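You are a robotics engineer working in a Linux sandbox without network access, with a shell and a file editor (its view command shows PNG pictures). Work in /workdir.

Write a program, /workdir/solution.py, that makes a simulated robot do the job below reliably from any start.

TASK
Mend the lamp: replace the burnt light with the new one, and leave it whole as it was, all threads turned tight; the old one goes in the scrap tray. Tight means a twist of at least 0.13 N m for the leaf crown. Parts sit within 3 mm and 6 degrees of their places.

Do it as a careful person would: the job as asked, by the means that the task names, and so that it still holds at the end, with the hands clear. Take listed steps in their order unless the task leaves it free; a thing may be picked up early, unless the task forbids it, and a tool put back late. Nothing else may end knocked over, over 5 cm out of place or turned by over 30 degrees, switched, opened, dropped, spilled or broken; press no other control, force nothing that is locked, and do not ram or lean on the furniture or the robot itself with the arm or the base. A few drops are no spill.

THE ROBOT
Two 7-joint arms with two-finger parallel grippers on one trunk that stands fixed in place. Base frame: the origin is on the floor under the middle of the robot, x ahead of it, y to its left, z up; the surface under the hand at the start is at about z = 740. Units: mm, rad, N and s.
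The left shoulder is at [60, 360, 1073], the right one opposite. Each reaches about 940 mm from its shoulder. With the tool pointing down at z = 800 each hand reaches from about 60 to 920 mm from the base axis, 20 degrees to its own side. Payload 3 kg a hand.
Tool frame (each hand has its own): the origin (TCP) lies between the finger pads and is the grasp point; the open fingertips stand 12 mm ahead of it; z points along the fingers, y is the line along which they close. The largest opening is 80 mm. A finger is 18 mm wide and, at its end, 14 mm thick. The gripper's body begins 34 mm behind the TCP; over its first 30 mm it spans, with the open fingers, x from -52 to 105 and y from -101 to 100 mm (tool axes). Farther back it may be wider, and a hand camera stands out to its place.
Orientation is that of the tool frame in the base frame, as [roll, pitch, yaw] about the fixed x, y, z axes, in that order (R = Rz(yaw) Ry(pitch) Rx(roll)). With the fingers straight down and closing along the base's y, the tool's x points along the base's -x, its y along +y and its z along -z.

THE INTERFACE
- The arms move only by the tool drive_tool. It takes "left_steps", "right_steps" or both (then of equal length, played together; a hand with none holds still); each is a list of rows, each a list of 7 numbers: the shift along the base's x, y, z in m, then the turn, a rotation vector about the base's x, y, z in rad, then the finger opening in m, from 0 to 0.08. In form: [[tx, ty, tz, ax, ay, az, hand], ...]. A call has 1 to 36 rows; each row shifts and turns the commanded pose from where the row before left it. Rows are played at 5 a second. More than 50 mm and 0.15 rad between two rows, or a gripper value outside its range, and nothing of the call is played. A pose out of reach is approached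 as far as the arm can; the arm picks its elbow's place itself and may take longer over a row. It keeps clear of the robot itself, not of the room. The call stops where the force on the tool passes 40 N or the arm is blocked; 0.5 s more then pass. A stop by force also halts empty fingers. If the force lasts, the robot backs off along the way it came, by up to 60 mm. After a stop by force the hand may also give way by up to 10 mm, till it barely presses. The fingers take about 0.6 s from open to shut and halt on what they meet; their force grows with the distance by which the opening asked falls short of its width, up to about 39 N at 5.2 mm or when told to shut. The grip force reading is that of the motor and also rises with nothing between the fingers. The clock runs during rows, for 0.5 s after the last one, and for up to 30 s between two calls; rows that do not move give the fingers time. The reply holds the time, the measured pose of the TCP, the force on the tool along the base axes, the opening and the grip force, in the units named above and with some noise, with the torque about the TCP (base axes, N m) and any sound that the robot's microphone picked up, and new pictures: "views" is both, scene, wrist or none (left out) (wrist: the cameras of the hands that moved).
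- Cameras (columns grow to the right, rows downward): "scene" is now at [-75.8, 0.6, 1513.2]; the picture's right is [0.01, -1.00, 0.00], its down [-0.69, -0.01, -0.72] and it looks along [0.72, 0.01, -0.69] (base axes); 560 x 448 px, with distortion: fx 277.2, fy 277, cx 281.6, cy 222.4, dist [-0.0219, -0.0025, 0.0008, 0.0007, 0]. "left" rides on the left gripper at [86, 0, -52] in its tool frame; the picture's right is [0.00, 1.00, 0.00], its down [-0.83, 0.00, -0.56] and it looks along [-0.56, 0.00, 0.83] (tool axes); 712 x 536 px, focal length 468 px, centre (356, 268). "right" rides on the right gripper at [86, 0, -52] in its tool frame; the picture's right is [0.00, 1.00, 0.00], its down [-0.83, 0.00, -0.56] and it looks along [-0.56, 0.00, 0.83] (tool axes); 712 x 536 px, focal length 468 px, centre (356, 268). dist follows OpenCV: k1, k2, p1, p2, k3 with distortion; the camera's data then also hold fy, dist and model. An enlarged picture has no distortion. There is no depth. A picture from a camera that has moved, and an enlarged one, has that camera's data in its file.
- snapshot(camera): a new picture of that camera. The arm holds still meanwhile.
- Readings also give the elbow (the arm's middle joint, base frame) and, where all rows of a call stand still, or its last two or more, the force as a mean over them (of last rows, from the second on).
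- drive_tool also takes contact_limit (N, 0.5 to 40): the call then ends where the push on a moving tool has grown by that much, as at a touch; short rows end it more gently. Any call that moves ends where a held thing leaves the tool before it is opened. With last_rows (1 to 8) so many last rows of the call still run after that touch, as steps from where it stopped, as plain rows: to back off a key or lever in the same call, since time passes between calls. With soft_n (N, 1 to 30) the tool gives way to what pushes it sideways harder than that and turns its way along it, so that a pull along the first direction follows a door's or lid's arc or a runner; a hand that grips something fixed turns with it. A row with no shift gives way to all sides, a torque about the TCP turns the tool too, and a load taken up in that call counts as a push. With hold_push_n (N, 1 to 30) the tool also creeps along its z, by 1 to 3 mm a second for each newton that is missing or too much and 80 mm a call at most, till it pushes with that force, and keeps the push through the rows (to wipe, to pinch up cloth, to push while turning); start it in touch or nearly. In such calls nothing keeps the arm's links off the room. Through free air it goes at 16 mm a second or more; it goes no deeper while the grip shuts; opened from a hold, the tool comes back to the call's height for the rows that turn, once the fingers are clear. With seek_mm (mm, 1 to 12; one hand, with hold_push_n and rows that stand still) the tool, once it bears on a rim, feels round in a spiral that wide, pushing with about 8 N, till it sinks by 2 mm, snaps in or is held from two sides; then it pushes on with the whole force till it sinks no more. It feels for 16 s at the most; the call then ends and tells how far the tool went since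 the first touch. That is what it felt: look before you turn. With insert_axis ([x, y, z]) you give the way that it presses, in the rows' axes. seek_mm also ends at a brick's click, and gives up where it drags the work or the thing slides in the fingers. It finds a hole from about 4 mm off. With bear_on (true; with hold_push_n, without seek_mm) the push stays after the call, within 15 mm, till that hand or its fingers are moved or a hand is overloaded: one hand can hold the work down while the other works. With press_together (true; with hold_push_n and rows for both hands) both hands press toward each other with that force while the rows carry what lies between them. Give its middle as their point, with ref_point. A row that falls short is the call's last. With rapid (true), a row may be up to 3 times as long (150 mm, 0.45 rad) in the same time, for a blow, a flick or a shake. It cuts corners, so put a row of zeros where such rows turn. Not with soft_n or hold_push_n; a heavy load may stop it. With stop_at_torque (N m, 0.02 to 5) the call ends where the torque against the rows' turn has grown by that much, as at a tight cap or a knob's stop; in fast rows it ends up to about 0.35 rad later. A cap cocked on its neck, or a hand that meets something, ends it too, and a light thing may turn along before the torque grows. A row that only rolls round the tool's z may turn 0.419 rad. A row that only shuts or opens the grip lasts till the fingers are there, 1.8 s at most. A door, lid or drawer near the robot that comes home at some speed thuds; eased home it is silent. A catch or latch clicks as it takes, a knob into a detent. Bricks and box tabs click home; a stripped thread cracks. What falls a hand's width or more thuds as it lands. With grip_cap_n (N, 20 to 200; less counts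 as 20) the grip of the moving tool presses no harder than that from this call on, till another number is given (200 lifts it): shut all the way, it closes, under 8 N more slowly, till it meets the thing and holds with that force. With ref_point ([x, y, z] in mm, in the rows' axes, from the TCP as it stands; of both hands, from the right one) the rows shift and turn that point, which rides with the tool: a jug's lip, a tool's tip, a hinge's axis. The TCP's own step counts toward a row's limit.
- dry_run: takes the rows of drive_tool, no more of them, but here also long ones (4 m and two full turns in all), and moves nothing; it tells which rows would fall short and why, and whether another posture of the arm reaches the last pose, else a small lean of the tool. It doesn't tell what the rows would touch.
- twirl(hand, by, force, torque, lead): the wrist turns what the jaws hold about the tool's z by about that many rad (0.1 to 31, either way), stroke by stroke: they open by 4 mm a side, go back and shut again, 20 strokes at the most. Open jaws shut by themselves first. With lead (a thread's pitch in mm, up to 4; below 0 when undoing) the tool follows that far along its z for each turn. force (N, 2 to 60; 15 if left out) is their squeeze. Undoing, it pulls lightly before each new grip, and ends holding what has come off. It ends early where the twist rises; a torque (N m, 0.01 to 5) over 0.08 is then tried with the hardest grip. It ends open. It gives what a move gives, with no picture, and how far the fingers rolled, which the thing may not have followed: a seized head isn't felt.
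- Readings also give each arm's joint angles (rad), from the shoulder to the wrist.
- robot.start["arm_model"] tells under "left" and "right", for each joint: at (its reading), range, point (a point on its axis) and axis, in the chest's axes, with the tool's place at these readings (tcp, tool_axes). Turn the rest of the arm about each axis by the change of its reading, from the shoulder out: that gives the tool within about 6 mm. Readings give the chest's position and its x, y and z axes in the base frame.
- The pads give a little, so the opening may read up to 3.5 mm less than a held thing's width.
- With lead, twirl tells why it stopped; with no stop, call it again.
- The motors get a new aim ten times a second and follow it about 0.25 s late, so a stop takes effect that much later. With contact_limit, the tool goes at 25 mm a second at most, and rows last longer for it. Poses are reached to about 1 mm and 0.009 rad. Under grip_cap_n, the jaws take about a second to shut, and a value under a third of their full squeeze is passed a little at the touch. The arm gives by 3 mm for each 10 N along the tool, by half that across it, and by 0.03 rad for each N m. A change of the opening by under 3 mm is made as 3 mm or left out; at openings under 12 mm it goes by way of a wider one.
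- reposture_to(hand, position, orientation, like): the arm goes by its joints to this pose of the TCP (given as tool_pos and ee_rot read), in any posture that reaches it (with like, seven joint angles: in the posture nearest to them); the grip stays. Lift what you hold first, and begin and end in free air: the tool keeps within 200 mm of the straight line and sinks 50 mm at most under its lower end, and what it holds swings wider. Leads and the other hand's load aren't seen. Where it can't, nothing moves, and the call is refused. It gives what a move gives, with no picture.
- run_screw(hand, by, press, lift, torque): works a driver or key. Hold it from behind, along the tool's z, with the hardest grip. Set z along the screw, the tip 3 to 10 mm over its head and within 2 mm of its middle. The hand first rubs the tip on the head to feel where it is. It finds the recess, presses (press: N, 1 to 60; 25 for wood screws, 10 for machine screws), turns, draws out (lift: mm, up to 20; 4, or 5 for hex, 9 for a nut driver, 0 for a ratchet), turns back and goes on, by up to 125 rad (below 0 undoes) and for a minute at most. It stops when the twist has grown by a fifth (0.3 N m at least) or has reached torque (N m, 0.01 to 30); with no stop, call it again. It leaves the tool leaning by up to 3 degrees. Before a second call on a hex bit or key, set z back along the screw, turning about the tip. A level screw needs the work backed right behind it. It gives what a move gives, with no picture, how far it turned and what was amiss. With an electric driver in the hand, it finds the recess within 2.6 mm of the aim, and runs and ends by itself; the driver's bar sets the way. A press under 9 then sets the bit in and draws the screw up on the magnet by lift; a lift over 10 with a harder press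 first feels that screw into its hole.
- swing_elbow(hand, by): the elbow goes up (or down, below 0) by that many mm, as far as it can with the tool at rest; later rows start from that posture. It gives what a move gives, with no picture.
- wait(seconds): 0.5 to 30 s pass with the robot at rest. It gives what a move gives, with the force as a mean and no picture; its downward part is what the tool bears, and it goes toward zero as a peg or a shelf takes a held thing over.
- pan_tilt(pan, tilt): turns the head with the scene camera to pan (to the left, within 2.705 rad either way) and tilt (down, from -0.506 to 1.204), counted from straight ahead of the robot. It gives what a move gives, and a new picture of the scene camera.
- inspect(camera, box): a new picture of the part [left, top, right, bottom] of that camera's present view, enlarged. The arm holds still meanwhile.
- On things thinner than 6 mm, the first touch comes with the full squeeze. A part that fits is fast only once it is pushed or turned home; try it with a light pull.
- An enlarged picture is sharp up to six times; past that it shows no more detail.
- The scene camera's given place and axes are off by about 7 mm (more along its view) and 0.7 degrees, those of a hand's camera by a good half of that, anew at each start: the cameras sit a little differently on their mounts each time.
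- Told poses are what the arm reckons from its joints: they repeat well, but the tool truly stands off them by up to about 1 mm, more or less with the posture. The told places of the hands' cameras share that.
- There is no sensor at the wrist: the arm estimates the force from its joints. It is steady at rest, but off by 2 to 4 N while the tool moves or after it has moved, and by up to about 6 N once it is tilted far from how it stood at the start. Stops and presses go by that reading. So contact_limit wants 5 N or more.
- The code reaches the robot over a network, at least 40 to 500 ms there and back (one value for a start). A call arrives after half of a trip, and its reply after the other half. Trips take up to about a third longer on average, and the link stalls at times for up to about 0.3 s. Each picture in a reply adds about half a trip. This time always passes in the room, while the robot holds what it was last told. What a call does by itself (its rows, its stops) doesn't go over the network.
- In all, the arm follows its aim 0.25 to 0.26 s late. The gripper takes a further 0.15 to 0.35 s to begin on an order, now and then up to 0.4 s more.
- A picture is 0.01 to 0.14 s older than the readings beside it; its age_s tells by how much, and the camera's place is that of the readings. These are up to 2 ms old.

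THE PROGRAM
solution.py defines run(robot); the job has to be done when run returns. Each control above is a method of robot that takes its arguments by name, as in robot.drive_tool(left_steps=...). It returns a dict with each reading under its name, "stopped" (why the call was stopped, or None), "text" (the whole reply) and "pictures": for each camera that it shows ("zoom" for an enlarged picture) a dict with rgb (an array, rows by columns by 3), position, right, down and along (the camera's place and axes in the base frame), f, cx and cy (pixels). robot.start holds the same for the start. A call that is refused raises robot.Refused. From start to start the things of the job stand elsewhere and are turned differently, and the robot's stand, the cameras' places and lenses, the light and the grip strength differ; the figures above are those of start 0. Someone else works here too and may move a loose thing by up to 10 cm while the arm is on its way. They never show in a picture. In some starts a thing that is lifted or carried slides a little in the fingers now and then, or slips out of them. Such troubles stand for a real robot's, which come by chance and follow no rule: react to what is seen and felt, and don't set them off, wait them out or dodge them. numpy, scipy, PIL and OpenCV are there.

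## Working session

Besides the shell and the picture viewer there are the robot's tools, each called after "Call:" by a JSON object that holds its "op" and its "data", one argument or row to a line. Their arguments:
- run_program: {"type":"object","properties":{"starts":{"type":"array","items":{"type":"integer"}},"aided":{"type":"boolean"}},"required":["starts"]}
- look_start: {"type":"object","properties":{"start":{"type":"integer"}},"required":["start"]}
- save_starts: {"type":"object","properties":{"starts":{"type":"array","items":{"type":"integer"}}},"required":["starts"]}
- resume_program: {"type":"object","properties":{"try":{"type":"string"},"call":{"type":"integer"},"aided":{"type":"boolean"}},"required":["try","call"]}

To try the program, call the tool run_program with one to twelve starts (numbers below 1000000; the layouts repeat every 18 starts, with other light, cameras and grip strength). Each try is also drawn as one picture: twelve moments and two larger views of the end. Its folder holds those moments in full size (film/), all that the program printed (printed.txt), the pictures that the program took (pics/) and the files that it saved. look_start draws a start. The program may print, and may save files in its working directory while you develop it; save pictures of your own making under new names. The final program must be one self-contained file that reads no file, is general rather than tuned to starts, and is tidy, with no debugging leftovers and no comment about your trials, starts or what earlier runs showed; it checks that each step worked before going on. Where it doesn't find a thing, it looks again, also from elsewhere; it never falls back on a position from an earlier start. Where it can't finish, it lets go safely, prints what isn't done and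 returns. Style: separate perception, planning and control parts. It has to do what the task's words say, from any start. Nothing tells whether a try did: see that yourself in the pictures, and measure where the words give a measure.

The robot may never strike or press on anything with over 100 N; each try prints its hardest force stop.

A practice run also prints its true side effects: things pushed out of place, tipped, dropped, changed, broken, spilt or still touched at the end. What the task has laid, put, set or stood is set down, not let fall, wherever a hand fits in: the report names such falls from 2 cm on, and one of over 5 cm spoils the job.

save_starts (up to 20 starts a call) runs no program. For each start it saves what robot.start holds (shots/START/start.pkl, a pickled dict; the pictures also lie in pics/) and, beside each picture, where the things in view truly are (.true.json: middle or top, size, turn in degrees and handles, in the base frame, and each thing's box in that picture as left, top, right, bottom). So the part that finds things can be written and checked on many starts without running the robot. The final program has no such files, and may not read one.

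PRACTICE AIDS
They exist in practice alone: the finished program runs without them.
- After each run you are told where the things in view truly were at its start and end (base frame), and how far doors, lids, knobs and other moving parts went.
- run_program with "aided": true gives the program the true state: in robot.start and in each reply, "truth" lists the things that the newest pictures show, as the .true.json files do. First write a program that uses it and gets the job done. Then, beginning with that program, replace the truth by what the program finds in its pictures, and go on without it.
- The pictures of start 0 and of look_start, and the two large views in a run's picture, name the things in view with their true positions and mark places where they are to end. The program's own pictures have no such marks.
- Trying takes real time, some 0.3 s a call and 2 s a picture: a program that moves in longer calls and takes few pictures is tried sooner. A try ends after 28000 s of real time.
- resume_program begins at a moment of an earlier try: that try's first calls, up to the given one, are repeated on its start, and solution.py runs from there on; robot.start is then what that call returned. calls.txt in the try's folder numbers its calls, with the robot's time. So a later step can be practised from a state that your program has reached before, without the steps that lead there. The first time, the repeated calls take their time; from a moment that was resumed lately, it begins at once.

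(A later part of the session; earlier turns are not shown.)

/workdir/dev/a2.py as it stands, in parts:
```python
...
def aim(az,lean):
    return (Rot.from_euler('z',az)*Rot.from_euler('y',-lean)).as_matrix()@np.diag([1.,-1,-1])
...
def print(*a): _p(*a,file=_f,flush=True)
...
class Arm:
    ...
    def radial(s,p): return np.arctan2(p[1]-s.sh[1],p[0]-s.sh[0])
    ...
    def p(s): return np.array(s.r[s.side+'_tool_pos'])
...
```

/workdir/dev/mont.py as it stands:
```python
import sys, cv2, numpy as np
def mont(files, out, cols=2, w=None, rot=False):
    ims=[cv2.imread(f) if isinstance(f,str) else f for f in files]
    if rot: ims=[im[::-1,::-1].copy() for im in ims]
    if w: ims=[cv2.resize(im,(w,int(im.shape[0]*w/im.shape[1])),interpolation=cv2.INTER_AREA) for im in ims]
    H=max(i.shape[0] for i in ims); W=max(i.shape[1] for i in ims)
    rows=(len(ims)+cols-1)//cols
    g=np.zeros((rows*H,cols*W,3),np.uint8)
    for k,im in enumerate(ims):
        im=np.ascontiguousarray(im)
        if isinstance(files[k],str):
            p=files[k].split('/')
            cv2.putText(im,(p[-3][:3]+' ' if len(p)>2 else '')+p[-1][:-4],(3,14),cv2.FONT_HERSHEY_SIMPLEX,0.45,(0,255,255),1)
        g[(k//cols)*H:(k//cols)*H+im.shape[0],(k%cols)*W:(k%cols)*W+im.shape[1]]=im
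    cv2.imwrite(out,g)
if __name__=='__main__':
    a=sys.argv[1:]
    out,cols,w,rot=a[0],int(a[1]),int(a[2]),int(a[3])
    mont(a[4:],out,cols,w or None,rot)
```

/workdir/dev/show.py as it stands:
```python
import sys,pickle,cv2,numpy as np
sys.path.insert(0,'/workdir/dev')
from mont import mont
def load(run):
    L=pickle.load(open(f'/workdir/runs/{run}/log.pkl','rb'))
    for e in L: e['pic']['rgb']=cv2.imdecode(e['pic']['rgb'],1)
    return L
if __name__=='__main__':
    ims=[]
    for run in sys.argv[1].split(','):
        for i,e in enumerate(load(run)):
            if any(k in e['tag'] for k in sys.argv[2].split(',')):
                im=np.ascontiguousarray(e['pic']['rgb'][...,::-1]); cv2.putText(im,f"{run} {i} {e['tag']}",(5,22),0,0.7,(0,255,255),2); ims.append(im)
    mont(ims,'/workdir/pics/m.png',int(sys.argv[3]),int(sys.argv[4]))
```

```bash
cd /workdir; grep -c "pop" runs/009_start*/log.txt | tr '\n' ' '; echo; grep -c "click" runs/009_start*/log.txt | tr '\n' ' '; echo; f=runs/009_start8/log.txt; n=$(grep -n "^pair" $f | cut -d: -f1); sed -n "$((n+3)),$((n+30))p" $f | sed 's/ M \[[^]]*\]//; s/hand out of reach, approached as far as the arm can//' | cut -c1-170; grep -E "push|enter|seat" $f | sed 's/ M \[[^]]*\]//' | cut -c1-130 | head -14
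```

```text
runs/009_start0/log.txt:0 runs/009_start1/log.txt:0 runs/009_start10/log.txt:0 runs/009_start11/log.txt:0 runs/009_start2/log.txt:0 runs/009_start3/log.txt:0 runs/009_start4/log.txt:0 runs/009_start5/log.txt:0 runs/009_start6/log.txt:1 runs/009_start7/log.txt:0 runs/009_start8/log.txt:1 runs/009_start9/log.txt:0 
runs/009_start0/log.txt:0 runs/009_start1/log.txt:0 runs/009_start10/log.txt:0 runs/009_start11/log.txt:0 runs/009_start2/log.txt:0 runs/009_start3/log.txt:0 runs/009_start4/log.txt:0 runs/009_start5/log.txt:0 runs/009_start6/log.txt:0 runs/009_start7/log.txt:0 runs/009_start8/log.txt:0 runs/009_start9/log.txt:0 
160.4 l go [636.0, 161.2, 879.6, 3.881, 0.723] F [-0.1, -0.6, 2.1] gap 50.3 0.0 
165.0 l go [637.8, 160.9, 784.4, 3.881, 0.715] F [-1.1, -0.9, 1.5] gap 50.3 0.1 
165.8 l settle [637.8, 162.2, 784.5, 3.88, 0.714] F [-0.7, -1.5, 1.8] gap 50.3 0.0 
166.6 l settle [637.0, 162.2, 785.9, 3.882, 0.714] F [-0.1, -0.8, 1.2] gap 50.3 0.0 
174.9 r go [502.8, -193.6, 1020.4, 0.741, 0.801] F [1.7, -1.3, -0.4] gap 80.1 0.0 
178.5 r go [576.1, 42.6, 842.6, 0.742, 0.801] F [-0.7, 0.8, 0.1] gap 80.1 0.0 
181.3 r go [643.0, 103.9, 789.4, 0.744, 0.804] F [-0.2, -1.5, 0.7] gap 80.1 0.1 
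183.9 r shift [643.8, 104.4, 782.6, 0.744, 0.804] F [0.5, -0.6, 1.0] gap 80.1 0.0 ["stopped in row 8 (right hand): the force on the tool changed by as much as was asked; 
186.1 r bear [646.3, 109.8, 781.7, 0.769, 0.813] F [-11.5, -14.0, 16.4] gap 80.1 0.1 ['right_still pressing with: 25']
188.0 l grip [636.5, 161.8, 786.1, 3.882, 0.712] F [0.7, -1.8, 1.8] gap 26.2 33.9 ['right_still pressing with: 25']
   T marble lamp foot [636.0, 161.0, 800.0] -90.0 0 [740.0, 859.0]
   T burnt light [636.0, 161.0, 776.0] -90.0 0 [768.0, 784.0]
189.3 l pull [636.5, 161.8, 786.1, 3.883, 0.714] F [-1.7, 0.7, 1.0] gap 26.2 33.7 ['right_still pressing with: 25']
     holder [646.3, 109.9, 781.6] [-11.7, -14.2, 16.5]
190.5 l pull [636.5, 161.8, 786.1, 3.884, 0.714] F [-1.2, 1.8, -3.0] gap 26.2 33.9 ['right_still pressing with: 25']
     holder [646.3, 109.9, 781.6] [-11.8, -14.3, 16.6]
191.7 l pull [636.5, 161.8, 786.1, 3.884, 0.714] F [-0.3, 2.2, -6.3] gap 26.2 33.9 ['right_still pressing with: 25']
     holder [646.3, 109.8, 781.6] [-11.8, -14.4, 16.8]
192.9 l pull [637.2, 162.2, 790.8, 3.881, 0.71] F [-2.6, 2.0, -5.0] gap 26.2 34.3 ['right_still pressing with: 25', 'heard: pop']
     holder [646.6, 110.4, 781.5] [-11.9, -12.9, 18.2]
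   T marble lamp foot [636.0, 161.0, 800.0] -90.0 0 [740.0, 859.0]
   T burnt light [637.0, 161.0, 781.0] -91.0 0 [773.0, 788.0]
194.4 l shift [637.3, 161.7, 801.4, 3.881, 0.714] F [-1.5, -0.5, 2.2] gap 26.2 34.8 ['stops so far: 1, the hardest at 40 N', 'stopped in row 3 (right hand): the force on 
196.4 r go [577.7, 44.2, 841.0, 0.738, 0.801] F [1.4, -0.7, -0.8] gap 80.1 0.1 ['stops so far: 1, the hardest at 40 N']
200.8 r go [432.0, -429.5, 1080.6, 0.741, 0.801] F [0.7, -1.3, 0.1] gap 80.1 0.1 ['stops so far: 1, the hardest at 40 N']
203.5 l shift [637.2, 161.7, 886.7, 3.882, 0.712] F [-0.7, -1.1, 0.0] gap 26.2 33.8 ['stops so far: 1, the hardest at 40 N']
   T marble lamp foot [636.0, 161.0, 800.0] -90.0 0 [740.0, 859.0]
   T burnt light [637.0, 161.0, 876.0] -91.0 0 [868.0, 884.0]
231.9 l enter [632.7, 161.2, 875.7, -0.339, 0.634] F [0.6, 0.3, 1.9] gap 26.4 33.7 ['stops so far: 1, the hardest at 40 N', "stopp
239.0 l seat [632.8, 161.3, 786.2, -0.339, 0.634] F [0.2, 1.3, 4.8] gap 26.4 34.2 ['stops so far: 1, the hardest at 40 N', "stoppe
240.3 l push [632.8, 161.3, 786.1, -0.337, 0.634] F [0.3, 1.2, 6.8] gap 26.4 34.2 ['stops so far: 1, the hardest at 40 N']
241.5 l push [632.9, 161.3, 786.1, -0.337, 0.635] F [0.1, 1.4, 8.8] gap 26.4 33.6 ['stops so far: 1, the hardest at 40 N']
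242.7 l push [633.0, 161.3, 786.0, -0.337, 0.637] F [-0.3, 1.7, 10.7] gap 26.4 34.0 ['stops so far: 1, the hardest at 40 N']
243.9 l push [632.8, 161.3, 786.0, -0.337, 0.644] F [0.4, 1.7, 11.9] gap 26.4 34.1 ['stops so far: 1, the hardest at 40 N']
245.1 l push [633.1, 161.3, 785.9, -0.337, 0.644] F [-1.2, 2.2, 13.7] gap 26.4 33.7 ['stops so far: 1, the hardest at 40 N']
246.3 l push [633.0, 161.3, 785.8, -0.335, 0.646] F [-0.5, 2.1, 15.5] gap 26.4 34.2 ['stops so far: 1, the hardest at 40 N']
247.5 l push [632.7, 161.6, 785.2, -0.337, 0.646] F [-0.9, 3.5, 15.5] gap 26.4 33.6 ['heard: snap', 'stops so far: 1, the hardest 
248.7 l push [632.8, 161.6, 785.2, -0.34, 0.646] F [-3.9, 5.1, 18.4] gap 26.2 33.8 ['stops so far: 1, the hardest at 40 N']
249.8 l push [632.8, 161.6, 785.2, -0.342, 0.646] F [-4.2, 5.2, 20.1] gap 26.2 33.7 ['stops so far: 1, the hardest at 40 N']
274.3 l enter [632.1, 159.5, 910.1, -0.336, 0.642] F [0.5, 1.3, 2.1] gap 33.2 33.8 ['stops so far: 1, the hardest at 40 N']
278.5 l seat [632.0, 160.1, 865.0, -0.335, 0.646] F [-0.4, 0.7, 4.6] gap 33.2 34.0 ['stops so far: 1, the hardest at 40 N', "stopp
297.9 l enter [633.0, 160.2, 908.1, -0.334, 0.639] F [0.5, 0.7, 2.5] gap 54.2 34.2 ['stops so far: 1, the hardest at 40 N']
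```

```bash
cd /workdir
for s in 0 11 9; do echo == $s; tail -32 runs/009_start$s/log.txt | grep -E "enter|stroke|twirl|crown" | cut -c1-235 | sed "s/'stops so far[^']*',\? \?//"; done | tail -32; cat > dev/slides.py <<'EOF'
import sys,glob,pickle,numpy as np
for f in sorted(glob.glob(f'runs/{sys.argv[1]}*/log.pkl')):
    L=pickle.load(open(f,'rb')); ref=None; out=[]
    for e in L:
        k,_,name=e['tag'].partition(' ')
        t=[t for t in e['truth'] or [] if t['name']==name and 'centre' in t]
        if not t: continue
        rel=e['R'].T@(np.array(t[0]['centre'])-e['p'])
        if k in('shut','off'): ref=rel if e['gap']>20 else None
        elif k in('lifted','carried','over') and ref is not None:
            if np.linalg.norm(rel-ref)>1.8 or t[0]['tilt']>2: out.append((e['tag'],(e['R']@(rel-ref)).round().tolist(),t[0]['tilt'],e['gap']))
    print(f.split('/')[1],out)
EOF
python3 dev/slides.py 009 | cut -c1-400; grep -h -B1 MOVED runs/00[89]*/log.txt | cut -c1-100 | head
```

```text
369.0 l stroke [734.4, 210.1, 865.8, -0.321, -0.002] F [-0.8, -0.1, 2.0] M [0.07, 0.12, 0.04] gap 26.0 39.4 []
376.1 l stroke [734.3, 210.2, 864.2, -0.326, -0.003] F [-4.1, -1.3, -0.4] M [0.21, -0.02, 0.01] gap 26.2 39.4 []
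   T leaf crown [735.0, 210.0, 872.0] 18.0 0 [849.0, 894.0]
395.3 l twirl [734.4, 210.2, 863.5, 3.035, 0.0] F [-0.5, -0.8, 0.3] M [0.21, 0.04, 0.15] gap 41.8 0.0 ['fingers rolled: 1.117', 'strokes: 3', 'stopped: the twist at the wrist rose to the torque asked for']
   T leaf crown [735.0, 210.0, 871.0] -80.0 0 [849.0, 894.0]
== 11
   T leaf crown [658.0, 138.0, 762.0] -45.0 0 [740.0, 785.0]
   T leaf crown [658.0, 138.0, 763.0] -44.0 0 [740.0, 785.0]
   T leaf crown [658.0, 138.0, 813.0] -44.0 0 [790.0, 835.0]
   T leaf crown [785.0, 10.0, 890.0] -44.0 0 [868.0, 913.0]
433.9 l enter [785.1, 10.2, 870.1, 4.248, 0.005] F [2.5, -2.9, 4.0] M [0.34, 0.35, -0.14] gap 25.9 40.8 ["stopped in row 9 (left hand): the force on the tool changed by as much as was asked; the commanded pose now lies on the row's lin
   T leaf crown [785.0, 10.0, 876.0] -44.0 0 [853.0, 898.0]
440.3 l stroke [784.6, 9.7, 869.1, -0.555, 0.002] F [-2.5, -0.1, 0.4] M [-0.07, 0.14, -0.01] gap 25.9 40.9 
448.7 l stroke [784.4, 10.1, 868.0, -0.557, -0.002] F [2.5, -2.2, 0.3] M [0.21, 0.17, 0.02] gap 26.2 41.3 
457.9 l stroke [784.9, 9.7, 866.5, -0.279, 0.002] F [0.4, -1.7, 0.7] M [0.38, 0.05, 0.11] gap 26.6 41.4 ['stopped in row 13 (left hand): the torque grew by the amount asked; the commanded pose is now the measured one']
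   T leaf crown [785.0, 10.0, 873.0] -132.0 0 [851.0, 896.0]
518.6 l twirl [784.8, 11.3, 863.5, 1.783, 0.005] F [0.8, -0.9, 1.3] M [0.03, 0.13, 0.03] gap 41.6 0.1 ['fingers rolled: 11.292', 'strokes: 6', 'stopped: the twist at the wrist rose to the torque asked for']
   T leaf crown [785.0, 10.0, 871.0] -63.0 0 [849.0, 894.0]
== 9
   T leaf crown [595.0, 225.0, 763.0] -45.0 0 [740.0, 785.0]
   T leaf crown [595.0, 225.0, 812.0] -45.0 0 [790.0, 835.0]
   T leaf crown [734.0, 109.0, 891.0] -45.0 0 [868.0, 913.0]
375.1 l enter [735.9, 109.8, 870.3, 4.342, -0.003] F [3.3, -0.7, 1.4] M [-0.15, 0.16, 0.12] gap 26.4 36.2 ["stopped in row 9 (left hand): the force on the tool changed by as much as was asked; th
   T leaf crown [735.0, 110.0, 876.0] -44.0 0 [853.0, 898.0]
378.8 l stroke [734.9, 110.0, 868.9, -0.461, -0.0] F [-0.6, 0.7, -2.1] M [-0.1, -0.06, 0.12] gap 26.4 35.7 []
387.4 l stroke [735.8, 109.9, 868.6, -0.461, 0.0] F [4.2, -1.4, 0.0] M [0.11, -0.07, 0.1] gap 26.7 35.5 []
395.3 l stroke [734.7, 110.1, 867.1, -0.463, 0.0] F [-1.9, 1.6, 0.1] M [-0.07, -0.09, 0.09] gap 26.5 35.9 []
402.7 l stroke [735.5, 109.5, 865.5, -0.458, 0.002] F [2.8, -0.6, -1.2] M [-0.01, -0.11, 0.01] gap 26.3 35.7 []
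410.3 l stroke [734.9, 110.0, 864.7, -0.456, 0.0] F [-1.4, 1.2, 0.9] M [-0.09, -0.17, 0.13] gap 25.6 35.9 []
   T leaf crown [734.0, 109.0, 872.0] 19.0 0 [849.0, 894.0]
429.3 l twirl [735.2, 110.3, 863.7, 2.951, 0.002] F [-1.2, -1.2, 0.6] M [0.0, -0.18, 0.18] gap 40.4 0.1 ['fingers rolled: 1.1', 'strokes: 3', 'stopped: the twist at the wrist rose to the torque a
   T leaf crown [735.0, 110.0, 871.0] -68.0 0 [849.0, 894.0]
009_start0 [('carried brass collar', [0.0, 0.0, -4.0], 5, 41.6)]
009_start1 [('carried leaf crown', [1.0, 1.0, -0.0], 1, 27.0), ('carried frosted diffuser', [-0.0, 0.0, -5.0], 1, 33.2)]
009_start10 [('carried brass collar', [0.0, 1.0, -4.0], 4, 41.7), ('carried frosted diffuser', [0.0, -1.0, -2.0], 0, 33.4), ('carried burnt light', [106.0, 59.0, -75.0], 0, 0.0)]
009_start11 []
009_start2 [('carried brass collar', [1.0, 0.0, -3.0], 3, 41.7)]
009_start3 [('carried brass collar', [1.0, -1.0, -2.0], 7, 42.6)]
009_start4 [('carried brass collar', [-0.0, 0.0, -3.0], 4, 41.6), ('carried citrine shade', [-5.0, 0.0, -3.0], 25, 54.0), ('lifted frosted diffuser', [16.0, 165.0, -135.0], 5, 0.0)]
009_start5 [('carried brass collar', [-1.0, 0.0, -4.0], 5, 41.7), ('carried frosted diffuser', [16.0, -33.0, -23.0], 90, 0.0)]
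009_start6 [('carried brass collar', [-1.0, 0.0, -3.0], 5, 41.9)]
009_start7 []
009_start8 [('carried brass collar', [0.0, 0.0, -8.0], 4, 41.1), ('carried burnt light', [-1.0, -1.0, -4.0], 1, 26.0), ('over frosted diffuser', [-0.0, -1.0, -4.0], 1, 33.2), ('lifted brass collar', [-1.0, 0.0, -2.0], 0, 41.7), ('over brass collar', [-1.0, 0.0, -2.0], 0, 41.7)]
009_start9 [('carried leaf crown', [-2.0, -0.0, -0.0], 1, 26.7), ('carried brass collar', [2.0, -2.0, -2.0], 6, 42.0)]
   T citrine shade [760.0, 378.0, 776.0] -93.0 0 [740.0, 812.0]
MOVED citrine shade
--
   T frosted diffuser [811.0, 474.0, 770.0] -92.0 0 [740.0, 801.0]
MOVED frosted diffuser
--
   T citrine shade [853.0, 167.0, 776.0] -88.0 0 [740.0, 812.0]
MOVED citrine shade
--
   T brass collar [752.0, 237.0, 747.0] -88.0 0 [740.0, 754.0]
```

```bash
cd /workdir; for s in 0 8 11; do echo == $s; f=runs/009_start$s/log.txt; n=$(grep -n "T brass" $f | head -1| cut -d: -f1); sed -n "$((n+1)),$((n+14))p" $f | grep -v settle | head -8 | sed 's/ M \[[^]]*\]//' | cut -c1-150; done; echo; grep -B3 -A1 "frosted.* 90 " runs/009_start5/log.txt | head -5 | cut -c1-330;  python3 dev/show.py 009_start0,009_start8 "lifted brass,carried brass" 6 280
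```

```text
== 0
90.9 l go [734.3, 210.8, 853.0, -0.214, 0.642] F [-0.8, 0.4, 0.4] gap 65.7 0.0 
95.8 l grip [733.2, 210.9, 852.1, -0.215, 0.642] F [-0.6, -0.1, 0.6] gap 44.7 39.0 
   T brass collar [735.0, 210.0, 842.0] -90.0 0 [835.0, 849.0]
97.5 l shift [733.4, 210.6, 887.5, -0.214, 0.641] F [-1.3, 0.2, -3.3] gap 44.7 38.9 
   T brass collar [735.0, 210.0, 877.0] -90.0 0 [870.0, 884.0]
100.0 l go [647.8, 424.6, 766.9, -0.221, 0.642] F [-0.2, -0.2, -1.1] gap 41.6 38.6 
   T brass collar [650.0, 424.0, 753.0] -90.0 5 [744.0, 762.0]
101.9 l touch [647.7, 425.1, 762.1, -0.219, 0.64] F [-0.5, 0.6, -0.7] gap 41.6 39.5 ["stopped in row 6 (left hand): the force on the tool changed by a
== 8
97.5 l go [634.3, 160.1, 852.5, -0.334, 0.641] F [-0.1, 0.6, 2.7] gap 66.0 0.2 
99.4 l grip [634.3, 160.2, 852.5, -0.333, 0.639] F [-0.2, 0.7, 2.7] gap 44.9 34.2 
   T brass collar [635.0, 159.0, 842.0] -90.0 0 [835.0, 849.0]
101.1 l shift [634.5, 160.3, 887.5, -0.333, 0.639] F [0.2, 0.4, -1.9] gap 44.9 33.9 
   T brass collar [635.0, 159.0, 877.0] -90.0 0 [870.0, 884.0]
104.6 l go [574.3, 381.2, 767.7, -0.333, 0.641] F [-1.4, 0.7, 0.4] gap 41.1 32.7 
   T brass collar [575.0, 380.0, 749.0] -96.0 4 [741.0, 758.0]
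106.9 l touch [574.1, 382.0, 765.4, -0.334, 0.639] F [-1.9, 1.8, 1.6] gap 41.1 32.5 ["stopped in row 4 (left hand): the force on the tool changed by a
== 11
107.5 l go [784.4, 10.5, 852.1, -0.443, 0.64] F [-1.2, -1.7, 0.1] gap 66.5 0.1 
110.0 l grip [781.7, 11.6, 854.8, -0.445, 0.639] F [-8.9, 1.0, 5.0] gap 42.3 39.8 
   T brass collar [786.0, 10.0, 843.0] -89.0 1 [835.0, 850.0]
112.5 l shift [784.0, 11.6, 886.7, -0.445, 0.639] F [-2.1, -0.3, -2.4] gap 42.3 40.9 
   T brass collar [789.0, 9.0, 875.0] -88.0 1 [868.0, 883.0]
115.8 l go [747.8, 238.3, 770.5, -0.444, 0.642] F [-0.8, -0.5, 0.1] gap 42.3 40.8 
   T brass collar [752.0, 237.0, 758.0] -88.0 1 [750.0, 765.0]
120.2 l touch [747.0, 238.7, 759.3, -0.443, 0.644] F [0.5, -0.9, 3.3] gap 42.3 40.4 

134.9 l shift [732.0, 111.3, 928.1, -0.356, 0.639] F [1.7, 0.4, -1.1] M [-0.16, 0.17, -0.06] gap 33.4 28.7 
   T frosted diffuser [735.0, 110.0, 900.0] -98.0 0 [869.0, 930.0]
138.1 l go [784.5, 421.8, 807.9, -0.356, 0.641] F [0.8, -0.5, -0.9] M [-0.52, 0.2, -0.04] gap 0.0 20.7 ['stopped in row 11 (left hand): the held thing left the tool; the commanded pose is now the measured one']
   T frosted diffuser [804.0, 387.0, 757.0] -154.0 90 [734.0, 781.0]
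139.1 l settle [784.3, 422.8, 808.2, -0.355, 0.639] F [0.6, -0.8, -1.4] M [-0.46, 0.0, -0.09] gap 0.0 20.8 
```

View /workdir/pics/m.png

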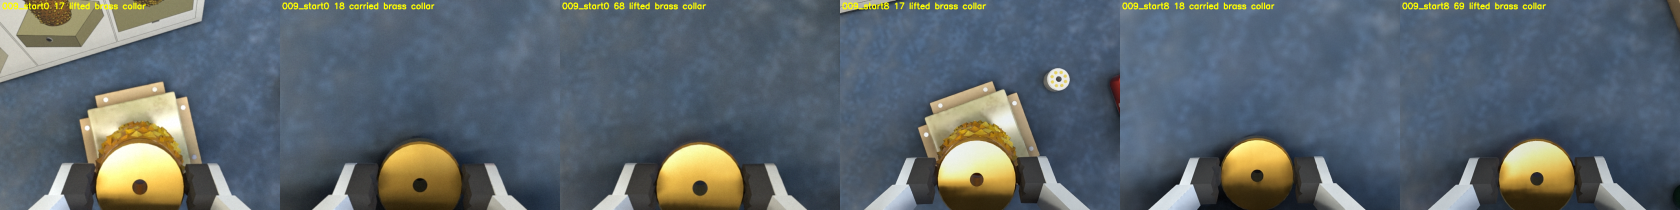

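```bash
cd /workdir; mkdir -p src; cat > src/p0_head.py <<'EOF'
"""Mend the pineapple lamp: take it apart, swap the ring light, rebuild it and tighten the crown.

The file has four parts: what is known of the things, perception (pictures to poses), planning
(poses to hand postures and paths) and control (the robot calls and the job itself).
Lengths are in mm, angles in rad, forces in N, all in the base frame unless said otherwise.
"""
import itertools
from dataclasses import dataclass, field, replace

import cv2
import numpy as np
from scipy.optimize import least_squares
from scipy.spatial.transform import Rotation

UP = np.array([0.0, 0.0, 1.0])
TABLE_Z = 740.0
EOF
cat > src/p2_view.py <<'EOF'


# ======================================================================================
# Perception
# ======================================================================================

class View:
    """A picture with its camera: where points of the room fall in it, and the other way round."""

    def __init__(self, picture, mount=np.zeros(6), balance=np.ones(3)):
        self.picture, self.balance = picture, balance
        self.rgb = picture["rgb"]
        told = np.array([picture["right"], picture["down"], picture["along"]], float)
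        self.position = np.asarray(picture["position"], float) + mount[:3] @ told
        self.axes = Rotation.from_rotvec(mount[3:]).as_matrix() @ told
        self.focal = np.array([picture["f"], picture.get("fy", picture["f"])], float)
        self.centre = np.array([picture["cx"], picture["cy"]], float) - 0.5
        self.radial = np.asarray(picture.get("dist", (0, 0)), float)[:2]
        self.size = np.array(self.rgb.shape[1::-1])

    def depth(self, points):
        return (points - self.position) @ self.axes[2]

    def project(self, points):
        local = (points - self.position) @ self.axes.T
        flat = local[..., :2] / np.maximum(local[..., 2:], 1.0)
        if self.radial.any():
            square = np.minimum((flat ** 2).sum(-1, keepdims=True), 3.0)
            flat = flat * (1 + self.radial[0] * square + self.radial[1] * square ** 2)
        return flat * self.focal + self.centre

    def rays(self, pixels):
        flat = bent = (np.asarray(pixels, float) - self.centre) / self.focal
        for _ in range(4 * bool(self.radial.any())):
            square = (flat ** 2).sum(-1, keepdims=True)
            flat = bent / (1 + self.radial[0] * square + self.radial[1] * square ** 2)
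        return np.concatenate([flat, np.ones_like(flat[..., :1])], -1) @ self.axes

    def on_level(self, pixels, z):
        rays = self.rays(pixels)
        return self.position + rays * ((z - self.position[2]) / np.minimum(rays[..., 2], -1e-3))[..., None]

    def inside(self, pixels, margin=0):
        return ((pixels >= margin) & (pixels <= self.size - 1 - margin)).all(-1)

    def colours(self, pixels):
        """White-balanced colours at a two-dimensional array of pixels."""
        return cv2.remap(self.rgb, pixels.astype(np.float32), None, cv2.INTER_LINEAR,
                         borderMode=cv2.BORDER_REPLICATE) * self.balance.astype(np.float32)


def level_grid(low, high, step, z):
    xs, ys = (np.arange(a, b, step) for a, b in zip(low, high))
    return np.stack([*np.meshgrid(xs, ys, indexing="ij"), np.full((len(xs), len(ys)), z)], -1)


def is_mat(colours):
    """The blue mat that covers the table."""
    red, green, blue = np.moveaxis(colours + 3.0, -1, 0)
    return (blue > 1.15 * red) & (blue > 1.05 * green) & (green > red)


def mat_texture(view, grid):
    """The mat's mottling laid flat on the grid, and where it is seen."""
    pixels = view.project(grid)
    colours = cv2.GaussianBlur(view.colours(pixels), (0, 0), 1.0)
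    seen = (view.inside(pixels, 3) & is_mat(colours)).astype(np.uint8)
    seen = cv2.erode(cv2.morphologyEx(seen, cv2.MORPH_CLOSE, np.ones((5, 5))), np.ones((9, 9)))
    light = np.log(colours.sum(-1) + 10)
    return light - cv2.GaussianBlur(light, (0, 0), 4.0), seen


def match_mat(views, half=18, reach=15):
    """Pixel pairs that show the same spot of the mat: (first view, second view, pixels, pixels)."""
    middles = np.array([view.on_level(view.centre, TABLE_Z)[:2] for view in views])
    low = middles.min(0) - 260
    grid = level_grid(low, middles.max(0) + 260, 1.0, TABLE_Z)
    maps = [mat_texture(view, grid) for view in views]
    whole = [cv2.erode(seen, np.ones((2 * half + 1,) * 2)) for _, seen in maps]
    wide, pairs = half + reach, []
    for a, b in itertools.combinations(range(len(views)), 2):
        spots = []
        for i, j in np.argwhere((whole[a] & whole[b])[wide:-wide:28, wide:-wide:28]) * 28 + wide:
            fit = cv2.matchTemplate(maps[b][0][i - wide:i + wide + 1, j - wide:j + wide + 1],
                                    maps[a][0][i - half:i + half + 1, j - half:j + half + 1], cv2.TM_CCOEFF_NORMED)
            u, v = np.unravel_index(fit.argmax(), fit.shape)
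            if fit[u, v] > 0.6 and 0 < min(u, v) and max(u, v) < 2 * reach:
                spots.append([i, j, i + u - reach + peak_offset(*fit[u - 1:u + 2, v]),
                              j + v - reach + peak_offset(*fit[u, v - 1:v + 2])])
        if len(spots) >= 4:
            spots = np.array(spots).reshape(-1, 2, 2) + low
            spots = np.concatenate([spots, np.full((len(spots), 2, 1), TABLE_Z)], -1)
            pairs.append((a, b, views[a].project(spots[:, 0]), views[b].project(spots[:, 1])))
    return pairs


def peak_offset(before, at, after):
    """Where a parabola through three even samples peaks, counted from the middle one."""
    return np.clip(0.5 * (after - before) / np.maximum(2 * at - before - after, 1e-9), -0.5, 0.5)


def calibrate_mount(pictures, balance):
    """How a hand camera truly sits on its mount (shift and turn), or None if the pictures don't tell.

    The same spots of the flat mat must come out at the same place from every posture of the hand.
    """
    pairs = match_mat([View(picture, balance=balance) for picture in pictures])
    if len({index for pair in pairs for index in pair[:2]}) < 4:
        return None

    def misses(unknown):
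        views = [View(picture, unknown[:6]) for picture in pictures]

        def spot(view, pixels):
            near = view.on_level(pixels, TABLE_Z)[:, :2] - views[1].position[:2]
            return view.on_level(pixels, TABLE_Z + unknown[6] + near @ unknown[7:])[:, :2]

        gaps = [(spot(views[a], first) - spot(views[b], second)).ravel() for a, b, first, second in pairs]
        return np.concatenate(gaps + [unknown * [0.05, 0.05, 0.05, 30, 30, 30, 1.0, 300, 300]])

    fit = least_squares(misses, np.zeros(9), loss="soft_l1", f_scale=0.4, x_scale=[1] * 3 + [0.003] * 3 + [1] + [0.003] * 2)
    calibrate_mount.info = (fit.x[6:], np.median(np.abs(fit.fun)), [(a, b, len(c)) for a, b, c, _ in pairs])
    return fit.x[:6] if np.median(np.abs(fit.fun)) < 0.6 else None
EOF
cat > dev/t_cal.py <<'EOF'
import sys,glob,time,pickle
sys.path.insert(0,'dev'); from show import load
exec(open('src/p0_head.py').read()+open('src/p2_view.py').read())
np.set_printoptions(suppress=True,precision=2,linewidth=200)
from mont import mont
ims=[];M={}
for f in sorted(glob.glob('runs/009*/log.pkl')):
    run=f.split('/')[1]; L=load(run)
    pics=[e['pic'] for e in L if e['side']=='left' and e['tag'] in('start','cal')]
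    t=time.time(); m=calibrate_mount(pics,np.ones(3)); i=calibrate_mount.info
    e=[e for e in L if e['tag']=='cal'][-1]; v=View(e['pic'],m); M[run]=m
    c=np.concatenate([p['rgb'][::4,::4].reshape(-1,3) for p in pics]).astype(float)
    print(run,m[:3],np.degrees(m[3:]),i[0]*[1,1000,1000],round(i[1],2),sum(k[2] for k in i[2]),'cam',e['R'].T@(v.position-e['p']),round(time.time()-t,1),np.median(c[is_mat(c)],0))
    g=np.stack(np.meshgrid([8.7],np.arange(-60,60,.2),np.arange(0,20,.2),indexing='ij'),-1)[0].transpose(1,0,2)
    im=v.colours(v.project(g@e['R'].T+e['p'])).astype(np.uint8)[...,::-1].copy()
    im[60,::4]=(0,255,0); im[::4,100]=(0,255,0); im[::4,500]=(0,255,0); ims.append(im)
mont(ims,'pics/m.png',2); pickle.dump(M,open('dev/mounts.pkl','wb'))
EOF
python3 dev/t_cal.py
```

```text
009_start0 [0.48 0.99 9.29] [-0.    0.06  0.17] [-1.   -3.64 -0.61] 0.28 739 cam [ 80.53   0.79 -45.88] 1.2 [ 75.  90. 108.]
009_start1 [-3.84 -1.72  2.83] [-0.1  -0.22 -0.09] [-0.32 -1.92  3.15] 0.24 563 cam [ 86.4   -2.71 -49.95] 1.1 [ 89. 105. 125.]
009_start10 [-1.61 -1.17 -1.68] [-0.01 -0.28  0.16] [1.04 0.11 1.09] 0.2 215 cam [ 88.29  -0.38 -54.07] 0.7 [ 84.  92. 105.]
009_start11 [ 1.45 -0.45  0.33] [ 0.32 -0.3   0.17] [ 0.14 -0.02  0.54] 0.21 669 cam [ 86.09   2.07 -52.84] 1.0 [ 87. 106. 127.]
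009_start2 [ 0.84 -0.14  4.14] [ 0.15 -0.32 -0.26] [ 0.55 -0.86  1.14] 0.13 790 cam [ 83.83   0.76 -49.54] 0.9 [ 80.  98. 123.]
009_start3 [-1.01 -3.26  7.22] [ 0.23 -0.01 -0.19] [-0.6   3.28  2.05] 0.25 558 cam [ 84.94   0.24 -45.36] 0.7 [ 85. 103. 126.]
009_start4 [-0.98  3.14  6.88] [ 0.24  0.27 -0.18] [0.91 3.43 0.26] 0.22 625 cam [ 79.72  -0.18 -49.51] 0.8 [ 83.  97. 116.]
009_start5 [-2.02 -0.62 -0.12] [-0.41 -0.01  0.24] [-0.48 -4.12  2.25] 0.28 746 cam [ 87.08  -0.67 -52.81] 0.8 [ 78.  94. 113.]
009_start6 [-0.49 -0.82  0.47] [-0.01 -0.13  0.52] [-0.77 -0.24 -0.13] 0.18 625 cam [ 87.06   2.03 -53.38] 0.9 [ 94. 111. 130.]
009_start7 [-3.29 -2.53  8.34] [0.02 0.04 0.18] [ 0.25 -0.34  0.73] 0.21 557 cam [ 83.83  -2.9  -44.54] 1.0 [ 80.  93. 110.]
009_start8 [ 1.8   1.52 -0.37] [-0.05 -0.06 -0.46] [-0.1   0.84 -0.87] 0.15 585 cam [ 84.58   1.18 -54.11] 1.1 [ 79.  96. 118.]
009_start9 [ 3.48 -1.96  1.55] [ 0.4  -0.07 -0.21] [ 1.13 -1.21  1.11] 0.18 769 cam [ 86.63   4.7  -50.87] 1.2 [ 81.  98. 118.]
```

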